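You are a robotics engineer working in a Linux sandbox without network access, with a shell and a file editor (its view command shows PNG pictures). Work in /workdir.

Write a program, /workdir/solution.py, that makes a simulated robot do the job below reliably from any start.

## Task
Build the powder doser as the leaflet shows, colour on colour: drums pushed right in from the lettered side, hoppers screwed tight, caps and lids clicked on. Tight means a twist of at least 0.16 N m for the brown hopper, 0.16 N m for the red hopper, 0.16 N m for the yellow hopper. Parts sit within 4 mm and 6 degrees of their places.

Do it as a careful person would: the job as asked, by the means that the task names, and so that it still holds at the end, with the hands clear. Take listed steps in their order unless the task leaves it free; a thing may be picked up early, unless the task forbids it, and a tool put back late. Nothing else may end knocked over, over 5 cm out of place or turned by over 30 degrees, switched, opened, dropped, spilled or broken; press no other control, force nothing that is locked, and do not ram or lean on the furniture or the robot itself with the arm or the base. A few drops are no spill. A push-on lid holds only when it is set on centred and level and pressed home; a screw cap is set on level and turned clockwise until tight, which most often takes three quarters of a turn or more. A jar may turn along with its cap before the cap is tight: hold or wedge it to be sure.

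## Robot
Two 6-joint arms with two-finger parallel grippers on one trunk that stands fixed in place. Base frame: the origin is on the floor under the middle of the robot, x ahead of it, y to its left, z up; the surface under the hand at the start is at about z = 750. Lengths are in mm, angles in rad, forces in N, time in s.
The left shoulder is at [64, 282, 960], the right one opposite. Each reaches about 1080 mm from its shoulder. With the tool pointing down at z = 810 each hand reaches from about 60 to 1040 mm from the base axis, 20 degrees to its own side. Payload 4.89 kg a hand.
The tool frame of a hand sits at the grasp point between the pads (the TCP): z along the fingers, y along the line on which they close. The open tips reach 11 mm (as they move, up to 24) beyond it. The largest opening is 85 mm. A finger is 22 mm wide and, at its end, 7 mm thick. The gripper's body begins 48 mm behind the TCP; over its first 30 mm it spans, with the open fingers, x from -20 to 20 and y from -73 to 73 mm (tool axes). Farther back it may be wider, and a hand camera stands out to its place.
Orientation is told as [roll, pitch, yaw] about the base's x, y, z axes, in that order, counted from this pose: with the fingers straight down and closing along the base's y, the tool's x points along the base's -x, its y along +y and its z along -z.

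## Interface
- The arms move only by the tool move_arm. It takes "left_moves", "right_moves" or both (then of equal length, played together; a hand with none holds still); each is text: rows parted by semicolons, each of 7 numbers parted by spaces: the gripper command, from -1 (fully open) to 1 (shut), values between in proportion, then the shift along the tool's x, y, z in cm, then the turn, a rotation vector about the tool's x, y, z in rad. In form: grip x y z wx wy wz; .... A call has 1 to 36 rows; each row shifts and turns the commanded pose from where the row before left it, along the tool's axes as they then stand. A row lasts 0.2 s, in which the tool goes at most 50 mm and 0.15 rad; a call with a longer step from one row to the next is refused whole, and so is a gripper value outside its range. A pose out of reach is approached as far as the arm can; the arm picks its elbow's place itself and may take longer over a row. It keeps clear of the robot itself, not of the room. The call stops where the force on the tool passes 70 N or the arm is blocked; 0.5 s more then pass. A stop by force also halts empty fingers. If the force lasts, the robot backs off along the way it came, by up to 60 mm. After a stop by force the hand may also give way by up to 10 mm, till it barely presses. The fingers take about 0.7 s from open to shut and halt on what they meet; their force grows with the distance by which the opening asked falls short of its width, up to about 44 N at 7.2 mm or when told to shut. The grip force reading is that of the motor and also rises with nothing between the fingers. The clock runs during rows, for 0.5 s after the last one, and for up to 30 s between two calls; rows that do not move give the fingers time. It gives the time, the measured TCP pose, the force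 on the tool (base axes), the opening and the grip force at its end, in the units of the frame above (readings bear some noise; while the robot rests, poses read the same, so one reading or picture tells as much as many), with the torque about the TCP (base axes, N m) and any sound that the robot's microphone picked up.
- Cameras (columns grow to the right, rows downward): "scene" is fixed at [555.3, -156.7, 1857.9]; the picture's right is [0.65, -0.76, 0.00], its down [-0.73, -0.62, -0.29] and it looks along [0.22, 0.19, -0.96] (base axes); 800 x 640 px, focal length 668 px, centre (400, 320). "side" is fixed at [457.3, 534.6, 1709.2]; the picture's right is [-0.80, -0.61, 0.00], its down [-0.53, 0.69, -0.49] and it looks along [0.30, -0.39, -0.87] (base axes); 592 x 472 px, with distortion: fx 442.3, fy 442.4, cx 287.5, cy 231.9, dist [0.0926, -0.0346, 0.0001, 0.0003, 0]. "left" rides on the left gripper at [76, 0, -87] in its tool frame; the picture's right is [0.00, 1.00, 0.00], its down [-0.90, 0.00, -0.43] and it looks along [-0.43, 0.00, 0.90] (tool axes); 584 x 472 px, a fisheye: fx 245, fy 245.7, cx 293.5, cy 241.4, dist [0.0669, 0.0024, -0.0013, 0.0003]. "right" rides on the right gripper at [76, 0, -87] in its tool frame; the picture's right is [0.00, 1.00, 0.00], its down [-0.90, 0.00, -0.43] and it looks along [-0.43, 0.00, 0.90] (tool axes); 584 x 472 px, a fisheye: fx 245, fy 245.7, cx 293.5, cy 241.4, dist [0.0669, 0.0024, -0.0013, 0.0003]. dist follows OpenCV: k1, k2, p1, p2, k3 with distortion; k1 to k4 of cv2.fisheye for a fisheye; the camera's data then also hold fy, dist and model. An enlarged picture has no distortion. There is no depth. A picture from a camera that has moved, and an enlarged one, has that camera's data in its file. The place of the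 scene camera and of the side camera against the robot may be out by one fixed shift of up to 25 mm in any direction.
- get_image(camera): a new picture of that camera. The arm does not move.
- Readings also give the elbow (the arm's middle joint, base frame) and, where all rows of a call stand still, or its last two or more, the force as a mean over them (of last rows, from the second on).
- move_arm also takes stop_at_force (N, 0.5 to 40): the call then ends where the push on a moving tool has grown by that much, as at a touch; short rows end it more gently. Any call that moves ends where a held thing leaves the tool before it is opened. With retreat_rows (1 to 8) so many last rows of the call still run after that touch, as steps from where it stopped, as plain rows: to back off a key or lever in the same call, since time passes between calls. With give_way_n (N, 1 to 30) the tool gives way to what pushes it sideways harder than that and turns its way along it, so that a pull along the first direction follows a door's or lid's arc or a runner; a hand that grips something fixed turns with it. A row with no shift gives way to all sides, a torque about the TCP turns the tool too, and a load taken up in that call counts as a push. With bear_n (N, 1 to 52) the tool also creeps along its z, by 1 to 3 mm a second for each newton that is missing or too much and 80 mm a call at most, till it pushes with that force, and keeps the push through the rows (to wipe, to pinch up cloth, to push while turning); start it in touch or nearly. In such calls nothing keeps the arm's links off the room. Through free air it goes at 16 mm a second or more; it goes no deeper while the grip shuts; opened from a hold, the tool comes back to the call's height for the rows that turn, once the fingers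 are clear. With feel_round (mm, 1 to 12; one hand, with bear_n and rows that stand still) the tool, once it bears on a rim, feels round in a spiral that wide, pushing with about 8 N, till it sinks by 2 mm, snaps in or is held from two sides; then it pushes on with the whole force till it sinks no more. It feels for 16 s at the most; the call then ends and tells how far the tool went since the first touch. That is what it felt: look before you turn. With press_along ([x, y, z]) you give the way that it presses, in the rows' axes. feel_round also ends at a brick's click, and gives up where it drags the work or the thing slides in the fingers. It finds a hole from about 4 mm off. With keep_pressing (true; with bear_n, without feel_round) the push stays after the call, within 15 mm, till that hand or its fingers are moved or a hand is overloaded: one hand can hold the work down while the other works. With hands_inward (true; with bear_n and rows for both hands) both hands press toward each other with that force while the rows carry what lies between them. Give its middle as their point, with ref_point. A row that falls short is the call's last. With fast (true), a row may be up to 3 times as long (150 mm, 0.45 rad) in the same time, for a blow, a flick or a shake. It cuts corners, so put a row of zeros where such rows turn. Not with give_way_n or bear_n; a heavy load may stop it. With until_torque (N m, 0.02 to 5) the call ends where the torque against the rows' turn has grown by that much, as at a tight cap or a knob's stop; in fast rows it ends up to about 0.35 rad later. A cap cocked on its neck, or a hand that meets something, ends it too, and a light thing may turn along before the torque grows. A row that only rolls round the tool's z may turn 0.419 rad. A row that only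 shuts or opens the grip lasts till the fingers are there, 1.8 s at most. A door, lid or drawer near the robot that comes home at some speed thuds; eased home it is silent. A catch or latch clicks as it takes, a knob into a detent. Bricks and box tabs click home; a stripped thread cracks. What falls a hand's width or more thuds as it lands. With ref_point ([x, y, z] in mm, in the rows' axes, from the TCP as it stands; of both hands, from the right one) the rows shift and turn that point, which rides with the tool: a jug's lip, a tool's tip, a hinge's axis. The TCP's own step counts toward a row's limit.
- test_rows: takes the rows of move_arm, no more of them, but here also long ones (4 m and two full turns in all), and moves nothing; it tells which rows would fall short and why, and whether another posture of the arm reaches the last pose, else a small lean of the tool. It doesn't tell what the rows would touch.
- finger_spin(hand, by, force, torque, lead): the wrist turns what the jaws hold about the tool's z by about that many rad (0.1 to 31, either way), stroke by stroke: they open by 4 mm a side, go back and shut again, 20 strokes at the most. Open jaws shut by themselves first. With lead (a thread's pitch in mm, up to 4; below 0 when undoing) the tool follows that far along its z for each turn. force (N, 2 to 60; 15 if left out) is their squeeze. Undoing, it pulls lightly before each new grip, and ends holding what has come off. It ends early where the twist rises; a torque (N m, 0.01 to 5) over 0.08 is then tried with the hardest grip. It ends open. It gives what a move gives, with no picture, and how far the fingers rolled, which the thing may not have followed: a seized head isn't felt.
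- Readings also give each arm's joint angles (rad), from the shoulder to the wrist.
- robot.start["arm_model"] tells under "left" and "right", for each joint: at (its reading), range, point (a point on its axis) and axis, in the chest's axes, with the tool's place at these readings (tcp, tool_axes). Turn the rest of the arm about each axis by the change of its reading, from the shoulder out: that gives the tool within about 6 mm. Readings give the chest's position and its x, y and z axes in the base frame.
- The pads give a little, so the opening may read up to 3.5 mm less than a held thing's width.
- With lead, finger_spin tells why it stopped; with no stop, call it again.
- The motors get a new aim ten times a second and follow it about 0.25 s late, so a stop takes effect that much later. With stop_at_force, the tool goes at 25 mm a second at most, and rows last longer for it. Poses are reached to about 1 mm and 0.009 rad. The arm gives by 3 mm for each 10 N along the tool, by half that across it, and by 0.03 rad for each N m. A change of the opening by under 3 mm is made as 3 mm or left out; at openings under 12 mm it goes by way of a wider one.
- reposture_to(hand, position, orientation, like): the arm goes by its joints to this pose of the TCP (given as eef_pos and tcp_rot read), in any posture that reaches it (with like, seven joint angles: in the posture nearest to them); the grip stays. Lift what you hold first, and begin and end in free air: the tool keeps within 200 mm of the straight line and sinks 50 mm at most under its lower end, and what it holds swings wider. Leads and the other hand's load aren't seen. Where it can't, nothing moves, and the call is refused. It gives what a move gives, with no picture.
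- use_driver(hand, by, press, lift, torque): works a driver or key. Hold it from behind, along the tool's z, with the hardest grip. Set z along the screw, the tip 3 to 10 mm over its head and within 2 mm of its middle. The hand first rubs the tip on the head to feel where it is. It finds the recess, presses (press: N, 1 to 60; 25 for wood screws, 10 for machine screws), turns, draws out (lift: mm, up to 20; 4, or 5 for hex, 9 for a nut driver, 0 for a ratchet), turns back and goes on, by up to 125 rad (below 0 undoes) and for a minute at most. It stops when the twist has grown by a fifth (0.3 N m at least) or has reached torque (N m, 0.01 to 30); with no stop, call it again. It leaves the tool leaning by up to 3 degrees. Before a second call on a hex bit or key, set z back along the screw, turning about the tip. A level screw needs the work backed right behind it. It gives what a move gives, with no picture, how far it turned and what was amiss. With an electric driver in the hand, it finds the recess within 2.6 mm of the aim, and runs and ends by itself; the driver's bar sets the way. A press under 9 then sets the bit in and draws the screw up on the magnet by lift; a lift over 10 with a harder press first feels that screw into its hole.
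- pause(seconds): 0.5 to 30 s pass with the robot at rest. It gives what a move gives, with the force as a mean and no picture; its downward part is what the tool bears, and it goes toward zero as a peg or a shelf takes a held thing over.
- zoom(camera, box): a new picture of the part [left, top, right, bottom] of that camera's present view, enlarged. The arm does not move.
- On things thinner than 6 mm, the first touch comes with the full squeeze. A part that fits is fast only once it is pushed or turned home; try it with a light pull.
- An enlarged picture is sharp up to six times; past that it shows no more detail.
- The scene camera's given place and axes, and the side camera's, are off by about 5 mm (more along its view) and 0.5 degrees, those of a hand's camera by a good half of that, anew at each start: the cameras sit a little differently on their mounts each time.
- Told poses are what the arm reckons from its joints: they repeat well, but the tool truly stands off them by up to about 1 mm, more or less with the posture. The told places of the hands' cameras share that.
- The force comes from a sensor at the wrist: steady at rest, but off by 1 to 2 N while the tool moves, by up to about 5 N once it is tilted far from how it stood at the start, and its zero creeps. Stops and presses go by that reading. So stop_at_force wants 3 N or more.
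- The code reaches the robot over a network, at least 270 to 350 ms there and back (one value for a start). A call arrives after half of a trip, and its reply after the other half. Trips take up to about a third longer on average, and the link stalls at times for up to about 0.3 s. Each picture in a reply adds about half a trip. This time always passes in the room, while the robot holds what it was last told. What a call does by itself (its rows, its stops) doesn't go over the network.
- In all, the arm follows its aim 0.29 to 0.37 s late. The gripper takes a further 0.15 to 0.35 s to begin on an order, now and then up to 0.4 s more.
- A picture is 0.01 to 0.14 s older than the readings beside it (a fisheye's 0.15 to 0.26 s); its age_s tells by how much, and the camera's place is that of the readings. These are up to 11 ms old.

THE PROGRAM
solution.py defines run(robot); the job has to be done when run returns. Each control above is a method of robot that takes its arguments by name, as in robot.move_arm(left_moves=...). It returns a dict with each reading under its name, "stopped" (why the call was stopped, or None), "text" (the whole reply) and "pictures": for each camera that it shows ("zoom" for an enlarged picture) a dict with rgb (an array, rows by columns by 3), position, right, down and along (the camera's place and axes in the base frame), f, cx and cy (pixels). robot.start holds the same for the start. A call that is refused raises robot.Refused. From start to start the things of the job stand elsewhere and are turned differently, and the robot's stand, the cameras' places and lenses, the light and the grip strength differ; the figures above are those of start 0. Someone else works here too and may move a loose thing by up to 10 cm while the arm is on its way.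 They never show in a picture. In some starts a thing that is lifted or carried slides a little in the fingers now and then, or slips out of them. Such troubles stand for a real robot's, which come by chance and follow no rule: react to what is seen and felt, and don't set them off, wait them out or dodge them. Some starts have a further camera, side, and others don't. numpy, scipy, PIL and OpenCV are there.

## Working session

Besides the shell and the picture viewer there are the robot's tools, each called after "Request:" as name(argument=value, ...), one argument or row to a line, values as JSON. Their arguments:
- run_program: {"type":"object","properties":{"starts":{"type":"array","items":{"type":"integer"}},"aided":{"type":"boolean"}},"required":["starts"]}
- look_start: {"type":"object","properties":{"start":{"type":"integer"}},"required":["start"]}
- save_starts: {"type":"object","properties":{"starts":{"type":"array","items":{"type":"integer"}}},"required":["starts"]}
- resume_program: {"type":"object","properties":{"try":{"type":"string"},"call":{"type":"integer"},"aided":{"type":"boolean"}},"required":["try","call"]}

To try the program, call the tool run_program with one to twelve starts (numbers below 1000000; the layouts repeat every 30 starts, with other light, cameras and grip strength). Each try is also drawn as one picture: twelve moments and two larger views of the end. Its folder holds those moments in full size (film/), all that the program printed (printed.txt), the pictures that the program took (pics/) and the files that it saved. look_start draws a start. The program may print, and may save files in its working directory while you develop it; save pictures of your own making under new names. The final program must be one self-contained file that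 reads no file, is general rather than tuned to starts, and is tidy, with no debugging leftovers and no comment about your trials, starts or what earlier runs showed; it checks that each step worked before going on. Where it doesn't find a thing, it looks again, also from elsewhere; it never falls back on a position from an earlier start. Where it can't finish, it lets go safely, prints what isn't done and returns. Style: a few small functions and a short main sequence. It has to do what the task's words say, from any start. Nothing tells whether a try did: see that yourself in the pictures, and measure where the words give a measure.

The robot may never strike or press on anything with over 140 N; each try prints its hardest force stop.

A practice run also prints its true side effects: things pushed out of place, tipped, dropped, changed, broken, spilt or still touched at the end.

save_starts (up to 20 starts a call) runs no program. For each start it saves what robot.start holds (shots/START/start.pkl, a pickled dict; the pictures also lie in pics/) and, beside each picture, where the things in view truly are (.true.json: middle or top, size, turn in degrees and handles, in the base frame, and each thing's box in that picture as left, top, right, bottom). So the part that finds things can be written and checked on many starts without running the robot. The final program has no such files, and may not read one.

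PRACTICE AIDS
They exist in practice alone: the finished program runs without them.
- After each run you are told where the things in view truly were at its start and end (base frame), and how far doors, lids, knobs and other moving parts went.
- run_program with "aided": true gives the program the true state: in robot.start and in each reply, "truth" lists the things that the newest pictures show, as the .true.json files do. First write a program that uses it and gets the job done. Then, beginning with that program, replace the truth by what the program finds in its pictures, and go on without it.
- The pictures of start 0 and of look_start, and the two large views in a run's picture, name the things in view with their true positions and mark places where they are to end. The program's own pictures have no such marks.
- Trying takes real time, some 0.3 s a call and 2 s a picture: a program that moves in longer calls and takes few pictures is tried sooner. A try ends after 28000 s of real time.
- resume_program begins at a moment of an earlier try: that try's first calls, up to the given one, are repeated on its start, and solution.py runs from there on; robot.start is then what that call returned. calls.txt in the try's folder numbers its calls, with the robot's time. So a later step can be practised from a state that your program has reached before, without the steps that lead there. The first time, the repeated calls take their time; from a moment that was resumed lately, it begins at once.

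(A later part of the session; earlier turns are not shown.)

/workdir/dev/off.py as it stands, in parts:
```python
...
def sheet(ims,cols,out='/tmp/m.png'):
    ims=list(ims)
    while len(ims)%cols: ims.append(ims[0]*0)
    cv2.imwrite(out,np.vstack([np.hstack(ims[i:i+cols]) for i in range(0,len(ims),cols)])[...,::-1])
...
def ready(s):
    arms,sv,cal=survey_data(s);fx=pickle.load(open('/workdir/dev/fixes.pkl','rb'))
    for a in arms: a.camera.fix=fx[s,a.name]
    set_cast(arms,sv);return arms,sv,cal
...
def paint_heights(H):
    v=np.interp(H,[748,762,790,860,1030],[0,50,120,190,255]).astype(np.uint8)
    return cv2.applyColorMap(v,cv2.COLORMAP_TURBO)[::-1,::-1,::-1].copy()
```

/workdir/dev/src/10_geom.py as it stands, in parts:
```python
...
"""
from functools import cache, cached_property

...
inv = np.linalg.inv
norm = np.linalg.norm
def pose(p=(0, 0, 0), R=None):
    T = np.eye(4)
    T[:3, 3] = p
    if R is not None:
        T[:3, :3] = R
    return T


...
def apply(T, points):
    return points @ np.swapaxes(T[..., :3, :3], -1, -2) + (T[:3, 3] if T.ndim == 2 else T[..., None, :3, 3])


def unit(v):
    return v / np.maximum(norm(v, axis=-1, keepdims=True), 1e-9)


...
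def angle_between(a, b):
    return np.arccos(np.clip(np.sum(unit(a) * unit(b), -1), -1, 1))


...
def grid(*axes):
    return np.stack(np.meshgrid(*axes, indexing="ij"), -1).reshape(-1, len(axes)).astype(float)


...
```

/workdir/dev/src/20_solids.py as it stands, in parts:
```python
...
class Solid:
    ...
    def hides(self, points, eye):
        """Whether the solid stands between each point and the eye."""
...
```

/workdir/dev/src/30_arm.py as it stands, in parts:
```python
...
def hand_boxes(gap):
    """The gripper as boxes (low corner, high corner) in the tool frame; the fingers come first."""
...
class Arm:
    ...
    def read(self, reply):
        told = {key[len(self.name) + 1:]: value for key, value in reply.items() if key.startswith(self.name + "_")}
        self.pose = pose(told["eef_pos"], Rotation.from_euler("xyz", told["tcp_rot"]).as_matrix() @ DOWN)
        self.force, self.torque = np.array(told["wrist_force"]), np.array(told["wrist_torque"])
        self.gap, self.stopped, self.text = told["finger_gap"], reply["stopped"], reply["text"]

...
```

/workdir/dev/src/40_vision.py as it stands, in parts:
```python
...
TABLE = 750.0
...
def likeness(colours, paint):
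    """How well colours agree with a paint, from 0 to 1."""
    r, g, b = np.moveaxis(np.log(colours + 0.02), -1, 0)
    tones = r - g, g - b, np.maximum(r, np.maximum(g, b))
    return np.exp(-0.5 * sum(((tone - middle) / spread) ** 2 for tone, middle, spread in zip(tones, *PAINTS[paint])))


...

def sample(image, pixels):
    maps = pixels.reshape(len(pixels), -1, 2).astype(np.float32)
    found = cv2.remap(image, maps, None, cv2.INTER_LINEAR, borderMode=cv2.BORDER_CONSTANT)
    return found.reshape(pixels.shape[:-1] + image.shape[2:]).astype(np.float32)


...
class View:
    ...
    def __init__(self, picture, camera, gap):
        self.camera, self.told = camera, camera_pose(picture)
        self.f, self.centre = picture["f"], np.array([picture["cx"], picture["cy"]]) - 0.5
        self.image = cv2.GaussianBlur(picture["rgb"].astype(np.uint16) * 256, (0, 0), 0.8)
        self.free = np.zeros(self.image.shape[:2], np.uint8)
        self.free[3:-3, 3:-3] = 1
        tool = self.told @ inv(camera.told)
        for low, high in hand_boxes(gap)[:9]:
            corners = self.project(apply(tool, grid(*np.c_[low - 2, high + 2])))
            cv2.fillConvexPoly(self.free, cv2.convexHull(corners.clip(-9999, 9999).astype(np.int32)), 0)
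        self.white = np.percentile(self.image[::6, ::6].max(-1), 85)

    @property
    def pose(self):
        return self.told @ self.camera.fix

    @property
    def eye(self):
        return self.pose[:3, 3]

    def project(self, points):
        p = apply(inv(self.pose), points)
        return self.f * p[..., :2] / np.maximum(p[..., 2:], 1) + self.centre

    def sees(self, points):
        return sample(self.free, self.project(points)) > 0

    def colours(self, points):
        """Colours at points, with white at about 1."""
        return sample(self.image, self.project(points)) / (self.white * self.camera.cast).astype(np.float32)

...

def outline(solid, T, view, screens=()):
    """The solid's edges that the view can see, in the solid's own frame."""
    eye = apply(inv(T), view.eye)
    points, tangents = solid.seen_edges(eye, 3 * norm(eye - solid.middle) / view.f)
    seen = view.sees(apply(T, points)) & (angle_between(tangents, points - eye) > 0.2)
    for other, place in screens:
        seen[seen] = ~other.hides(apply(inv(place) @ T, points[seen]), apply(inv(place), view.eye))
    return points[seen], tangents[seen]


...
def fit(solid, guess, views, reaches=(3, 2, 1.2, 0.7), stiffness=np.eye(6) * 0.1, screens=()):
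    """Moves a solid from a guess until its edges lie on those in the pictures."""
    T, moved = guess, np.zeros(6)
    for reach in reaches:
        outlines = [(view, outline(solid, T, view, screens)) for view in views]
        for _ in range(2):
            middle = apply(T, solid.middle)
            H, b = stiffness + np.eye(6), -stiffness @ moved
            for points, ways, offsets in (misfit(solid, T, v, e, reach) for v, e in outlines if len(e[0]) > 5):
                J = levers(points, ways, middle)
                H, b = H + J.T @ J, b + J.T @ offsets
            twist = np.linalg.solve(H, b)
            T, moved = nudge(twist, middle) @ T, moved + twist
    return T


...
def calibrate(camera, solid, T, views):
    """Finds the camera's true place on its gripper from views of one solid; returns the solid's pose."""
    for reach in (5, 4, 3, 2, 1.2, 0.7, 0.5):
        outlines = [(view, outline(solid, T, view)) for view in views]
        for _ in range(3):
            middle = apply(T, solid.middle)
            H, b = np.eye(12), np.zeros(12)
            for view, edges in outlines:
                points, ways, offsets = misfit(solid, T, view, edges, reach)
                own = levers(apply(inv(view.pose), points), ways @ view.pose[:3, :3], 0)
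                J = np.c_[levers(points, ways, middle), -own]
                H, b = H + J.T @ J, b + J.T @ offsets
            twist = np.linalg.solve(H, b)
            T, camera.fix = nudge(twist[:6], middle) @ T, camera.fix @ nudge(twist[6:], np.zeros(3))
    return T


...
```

View /tmp/m.png

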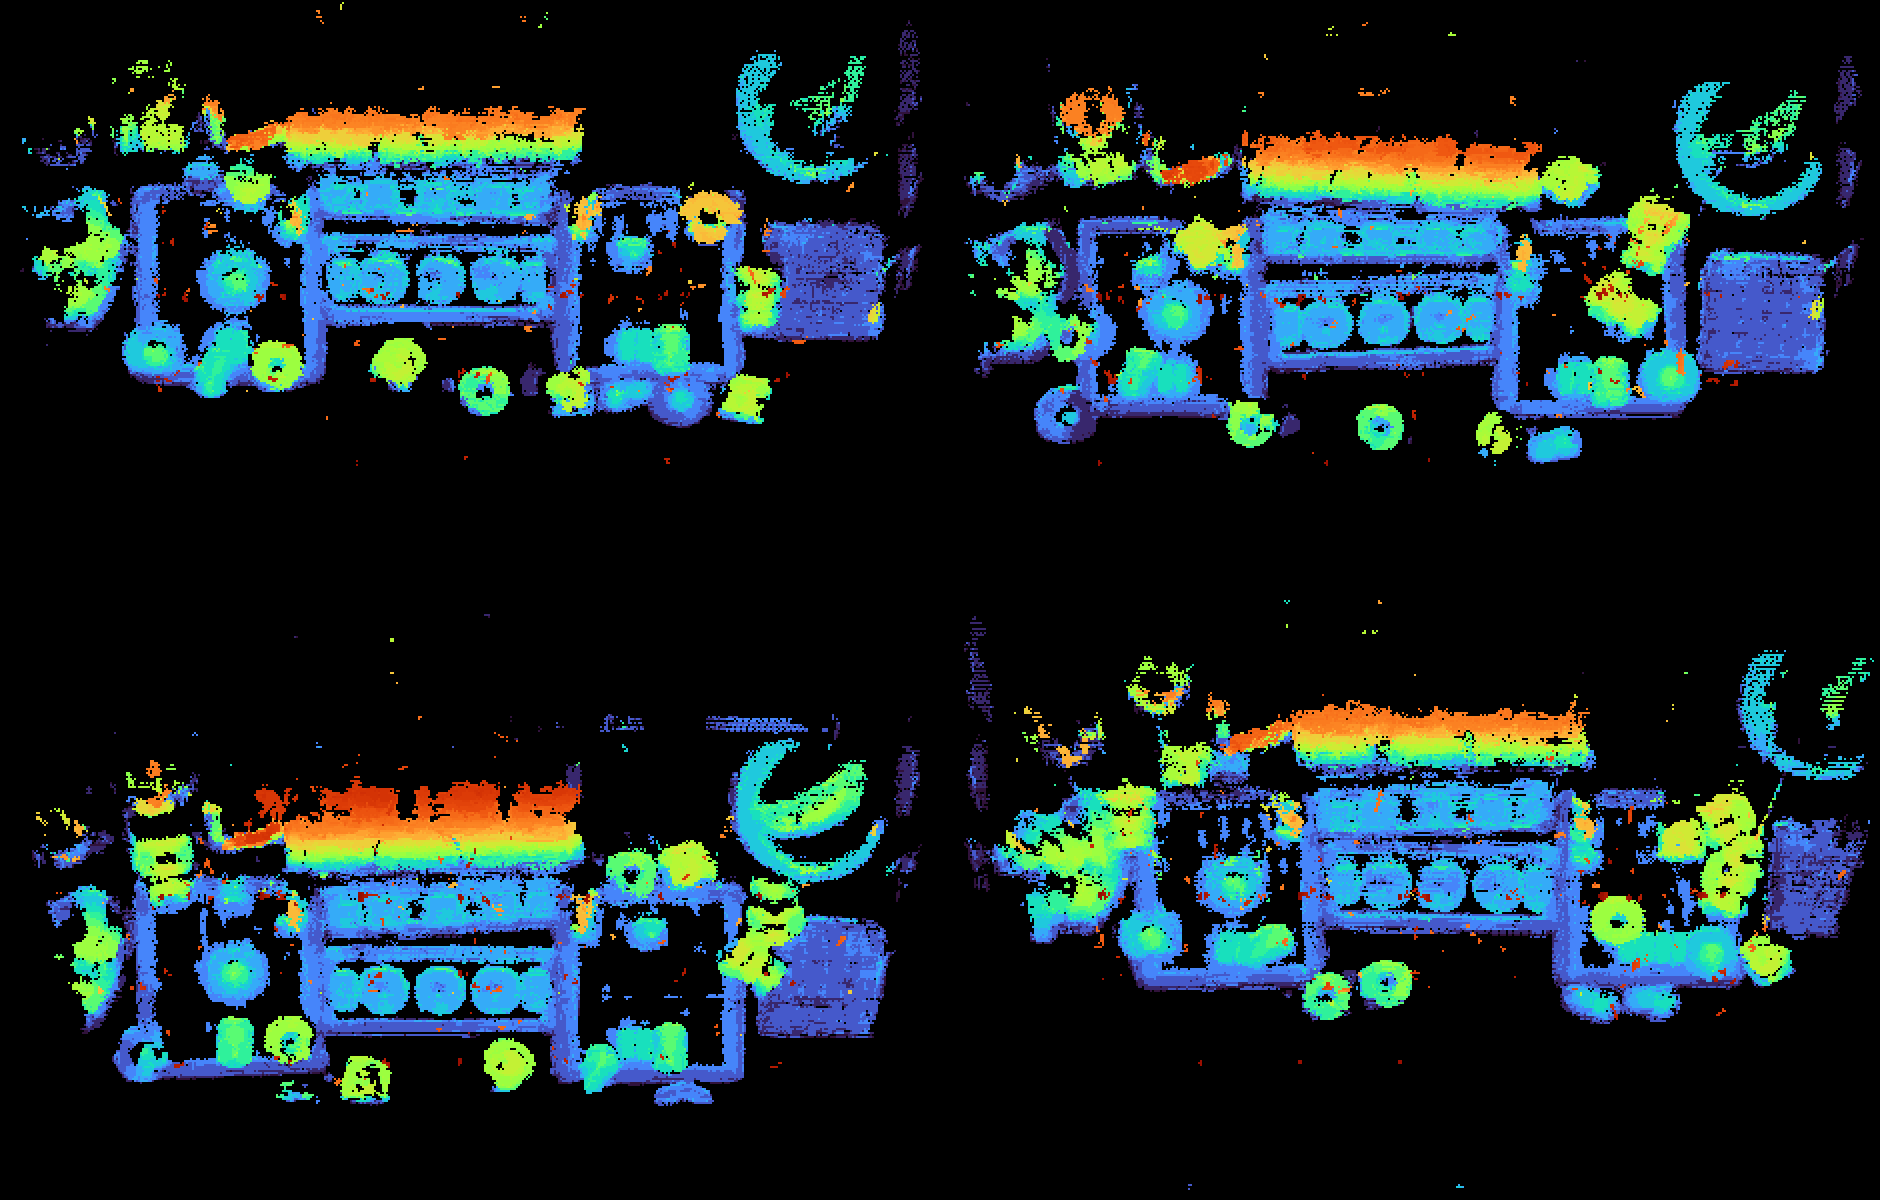

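```bash
cd /workdir
cat > dev/src/45_stereo.py <<'EOF'
def grain(view):
    """A small copy of a view that keeps only its local contrast, and the power of that."""
    small = cv2.resize(view.image, None, fx=0.25, fy=0.25, interpolation=cv2.INTER_AREA) / view.white
    logs = np.log(small + 0.15).astype(np.float32)
    detail = logs - cv2.GaussianBlur(logs, (0, 0), 2.0)
    power = cv2.blur(np.sum(detail ** 2, -1), (5, 5)) + 0.0008
    return np.dstack([detail, power]) * cv2.erode(view.free, np.ones((17, 17)), borderValue=1)[2::4, 2::4, None]


def sweep(view, others, grains):
    """Points in a view's pictured edges, at the heights where the other views agree with it."""
    def lens(v, z):
        K = np.array([[v.f, 0, v.centre[0] - 1.5], [0, v.f, v.centre[1] - 1.5], [0, 0, 4]])
        return K @ inv(v.pose)[:3] @ np.array([[1, 0, 0], [0, 1, 0], [0, 0, z], [0, 0, 1]])

    own, heights, scores = grains[view], np.arange(TABLE - 30, TABLE + 280, 5.0), []
    for z in heights:
        seen = [cv2.warpPerspective(grains[v], lens(view, z) @ inv(lens(v, z)), own.shape[1::-1]) for v in others]
        alike = [cv2.blur(cv2.transform(own * s, np.array([[2.0, 2, 2, 0]])), (5, 5)) / (own[..., 3] + s[..., 3] + 1e-4)
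                 for s in seen]
        scores.append(np.sort(alike, 0)[-3:].mean(0))
    scores = np.array(scores)
    level, best = scores.argmax(0), scores.max(0)
    rival = np.where(np.abs(np.arange(len(heights))[:, None, None] - level) > 3, scores, 0).max(0)
    slope = sum(np.sum(np.gradient(own[..., :3], axis=k) ** 2, -1) for k in (0, 1))
    rows, columns = np.nonzero((best > 0.4) & (best > rival + 0.1) & (slope > cv2.blur(slope, (5, 5))))
    rays = np.c_[(np.c_[columns, rows] * 4 + 1.5 - view.centre) / view.f, np.ones(len(rows))] @ view.pose[:3, :3].T
    return view.eye + rays * ((heights[level[rows, columns]] - view.eye[2]) / rays[:, 2])[:, None]


def stereo(views):
    """Points on whatever stands on the table, where several views agree on them."""
    grains = {view: grain(view) for view in views}
    clouds = [sweep(view, sorted(views, key=lambda v: norm(v.eye - view.eye))[1:6], grains) for view in views]
    points = np.vstack(clouds)
    votes = sum(np.isfinite(cKDTree(cloud).query(points, distance_upper_bound=6)[0]) for cloud in clouds if len(cloud))
    points = points[votes >= 2]
    return points[cKDTree(points).query_ball_point(points, 10, return_length=True) >= 14]


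EOF
python3 - <<'EOF'
p='/workdir/dev/src/40_vision.py';s=open(p).read()
s=s.replace('''        for low, high in hand_boxes(gap)[:9]:
            corners = self.project(apply(tool, grid(*np.c_[low - 2, high + 2])))
            cv2.fillConvexPoly(self.free, cv2.convexHull(corners.clip(-9999, 9999).astype(np.int32)), 0)
        self.white = np.percentile(self.image[::6, ::6].max(-1), 85)
''','''        for low, high in hand_boxes(gap)[:9]:
            self.blank(apply(tool, grid(*np.c_[low - 1.5, high + 1.5])))
        self.white = np.percentile(self.image[::6, ::6].max(-1), 85)
        self.screens = []

    def blank(self, points):
        """Leaves out the part of the picture that these points span."""
        cv2.fillConvexPoly(self.free, cv2.convexHull(self.project(points).clip(-9999, 9999).astype(np.int32)), 0)

    def behind(self, screens):
        """The same view, knowing of solids that may stand in the way."""
        view = copy(self)
        view.screens = screens
        return view
''')
s=s.replace('''    def sees(self, points):
        return sample(self.free, self.project(points)) > 0
''','''    def sees(self, points):
        seen = sample(self.free, self.project(points)) > 0
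        for solid, T in self.screens:
            seen[seen] = ~solid.hides(apply(inv(T), points[seen]), apply(inv(T), self.eye))
        return seen
''')
s=s.replace("def outline(solid, T, view, screens=()):","def outline(solid, T, view):")
s=s.replace('''    seen = view.sees(apply(T, points)) & (angle_between(tangents, points - eye) > 0.2)
    for other, place in screens:
        seen[seen] = ~other.hides(apply(inv(place) @ T, points[seen]), apply(inv(place), view.eye))
''','''    seen = view.sees(apply(T, points + 1.5 * unit(eye - points))) & (angle_between(tangents, points - eye) > 0.2)
''')
s=s.replace(", screens=()):","):").replace("outline(solid, T, view, screens)","outline(solid, T, view)")
s=s.replace('''def sample(image, pixels):
''','''def sample(image, pixels):
    if not len(pixels):
        return np.zeros(pixels.shape[:-1] + image.shape[2:], np.float32)
''')
open(p,'w').write(s)
p='/workdir/dev/src/10_geom.py';s=open(p).read()
s=s.replace("from functools import","from copy import copy\nfrom functools import")
open(p,'w').write(s)
EOF
cat > dev/src/50_map.py <<'EOF'
# ---------------------------------------------------------------- the table


class Part:
    """One thing of the kit.  Once it is built in, `host` is the part that it sits in or on."""

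    def __init__(self, kind, paint):
        self.kind, self.paint, self.solid = kind, paint, kind.solid
        self.pose = self.host = None

    def __str__(self):
        return f"{self.paint} {self.kind.name}" if self.paint in STATIONS else self.kind.name

    @property
    def middle(self):
        return apply(self.pose, self.solid.middle)

    @property
    def hull(self):
        return apply(self.pose, self.solid.hull)


class Relief:
    """A map of heights, and the risk of being at a place near them."""

    CORNER, CELL, SHAPE = np.array([250.0, -850.0]), 2.0, (550, 850)
    # Room kept sideways, room kept above, and the cost of having less.
    MARGINS = ((2, 1.0, 12.0), (4, 2.5, 1.2), (10, 2.5, 0.4), (20, -25.0, 0.4))

    def __init__(self, heights):
        self.heights = heights

    @classmethod
    def cells(cls, points):
        index = np.clip(np.rint((points[..., :2] - cls.CORNER) / cls.CELL), 0, np.subtract(cls.SHAPE, 1)).astype(int)
        return index[..., 0], index[..., 1]

    @classmethod
    def of(cls, points):
        heights = np.zeros(cls.SHAPE, np.float32)
        np.maximum.at(heights, cls.cells(points), points[:, 2])
        return cls(heights)

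    @cache
    def grown(self, radius):
        size = 2 * int(radius / self.CELL) + 1
        shape = cv2.MORPH_ELLIPSE if radius < 25 else cv2.MORPH_RECT
        return cv2.dilate(self.heights, cv2.getStructuringElement(shape, (size, size)))

    def depth(self, points, radius):
        """How far the deepest of some points lies below the heights within a radius of it."""
        return (self.grown(radius)[self.cells(points)] - points[..., 2]).max(-1)

    def risk(self, points):
        cells, z = self.cells(points), points[..., 2]
        depths = [((self.grown(radius)[cells] - z).max(-1) + room, cost) for radius, room, cost in self.MARGINS]
        return sum(cost * np.clip(depth / 3, 0, 1) for depth, cost in depths) + np.maximum(depths[0][0], 0)


def blanked(view, parts):
    view = view.behind([])
    view.free = view.free.copy()
    for part in parts:
        if view.sees(part.hull[::9]).any():
            view.blank(part.hull[::3])
    return view


def chart(views, parts):
    """The relief of all but the parts, and where the table top is bare."""
    views = [blanked(view, parts) for view in views]
    bare, board = np.zeros((2, *Relief.SHAPE), np.float32)
    for view in views:
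        where = Relief.CORNER, Relief.CELL, Relief.SHAPE, TABLE + 6
        colours = view.level(view.image, *where) / (view.white * view.camera.cast).astype(np.float32)
        free = view.level(cv2.erode(view.free, np.ones((5, 5))), *where)
        bare += free * likeness(colours, "white")
        board += free * likeness(colours, "beech")
    lead = cv2.GaussianBlur(board - bare, (0, 0), 0.7) + 0.03 * cv2.GaussianBlur(board - bare, (0, 0), 8)
    things = cv2.morphologyEx(Relief.of(stereo(views)).heights, cv2.MORPH_CLOSE, np.ones((5, 5)))
    things[things < TABLE + 18] = 0
    tall = np.where(things > TABLE + 70, things, 0)
    hidden = cv2.dilate(tall, np.ones((35, 1)), anchor=(0, 34))
    return np.maximum(np.maximum(things, hidden), TABLE + 10 * (lead > 0)).astype(np.float32), (lead < -0.3) & (things == 0)


EOF
cat >> dev/off.py <<'EOF'
KINDS={k.name:k for k in (PLINTH,BRIDGE,POST,CUP,CAP,HOUSING,DRUM,HOPPER,LID)}
def found_parts(s):
    parts=[]
    for n,c,cnt,f in pickle.load(open(f'/workdir/dev/found/found{s}.pkl','rb')):
        for r,T in f[:cnt]: p=Part(KINDS[n],c);p.pose=T;parts.append(p)
    return parts
EOF
mkdir -p dev/found; cp /tmp/found*.pkl dev/found/
cat > /tmp/b.py <<'EOF'
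exec(open('/workdir/dev/off.py').read())
ims=[]
for s in map(int,sys.argv[1:]):
    arms,sv,cal=ready(s);parts=found_parts(s);t=time.time();H,bare=chart(sv,parts);print(time.time()-t)
    pickle.dump((H,bare),open(f'/workdir/dev/found/chart{s}.pkl','wb'))
    im=paint_heights(H);im[bare[::-1,::-1]]=90
    P=Relief.of(np.vstack([p.hull for p in parts])).heights[::-1,::-1]>0;im[P]=255;ims.append(im[40:480,60:800])
sheet(ims,2,'/tmp/m%s.png'%sys.argv[1])
EOF
export OMP_NUM_THREADS=1 OPENBLAS_NUM_THREADS=1; python3 /tmp/b.py 0 12 14 19 2 4 & python3 /tmp/b.py 1 8 9 13; wait
```

```text
7.681048393249512
7.982655048370361
7.945026397705078
7.722868919372559
7.796560764312744
8.771730184555054
8.83896279335022
7.956869602203369
7.6683735847473145
7.658620834350586
```

View /tmp/m0.png

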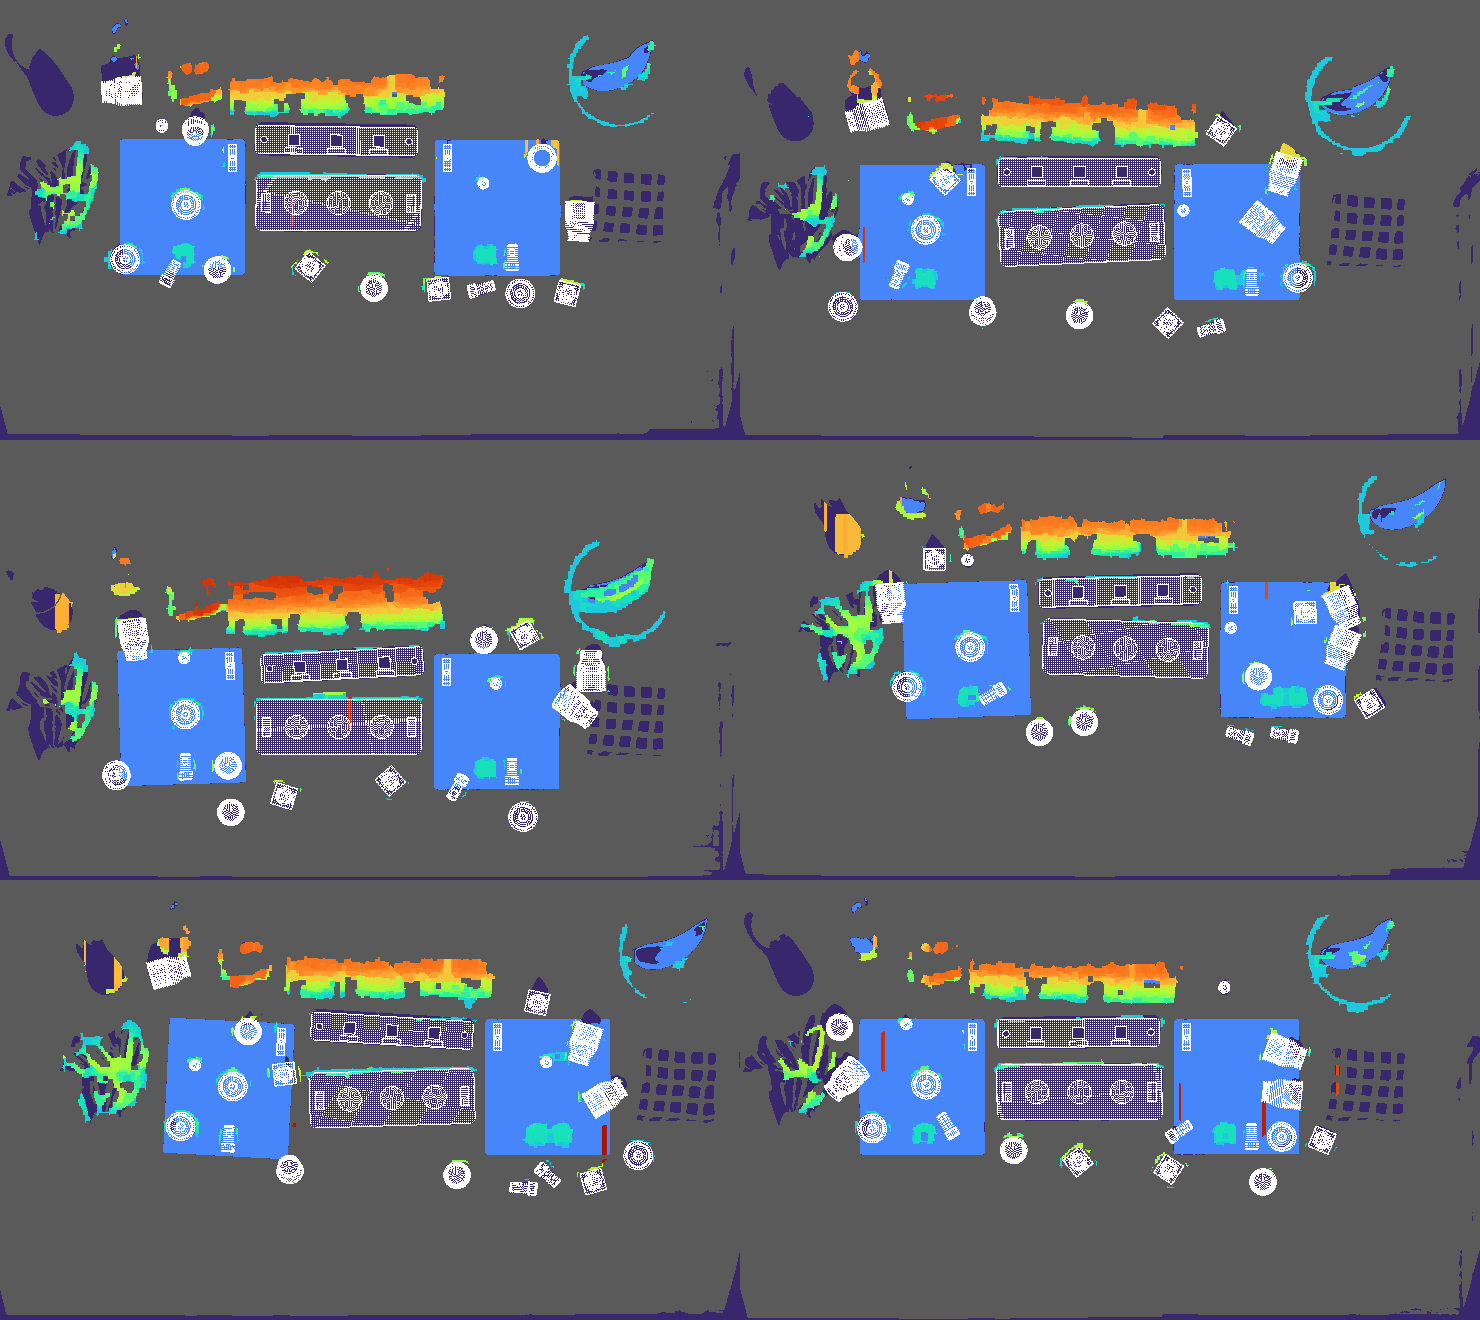

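```bash
cd /workdir; ls; ls dev dev/src; wc -l dev/src/*
```

```text
dev
pics
runs
shots
solution.py
start0
dev:
base.py
cands.py
dv.py
fixes.pkl
found
models0.py
mont.py
off.py
src
t_find.py

dev/src:
10_geom.py
20_solids.py
25_parts.py
30_arm.py
40_vision.py
45_stereo.py
50_map.py
   78 dev/src/10_geom.py
  176 dev/src/20_solids.py
   74 dev/src/25_parts.py
  152 dev/src/30_arm.py
  344 dev/src/40_vision.py
   40 dev/src/45_stereo.py
   86 dev/src/50_map.py
  950 total
```

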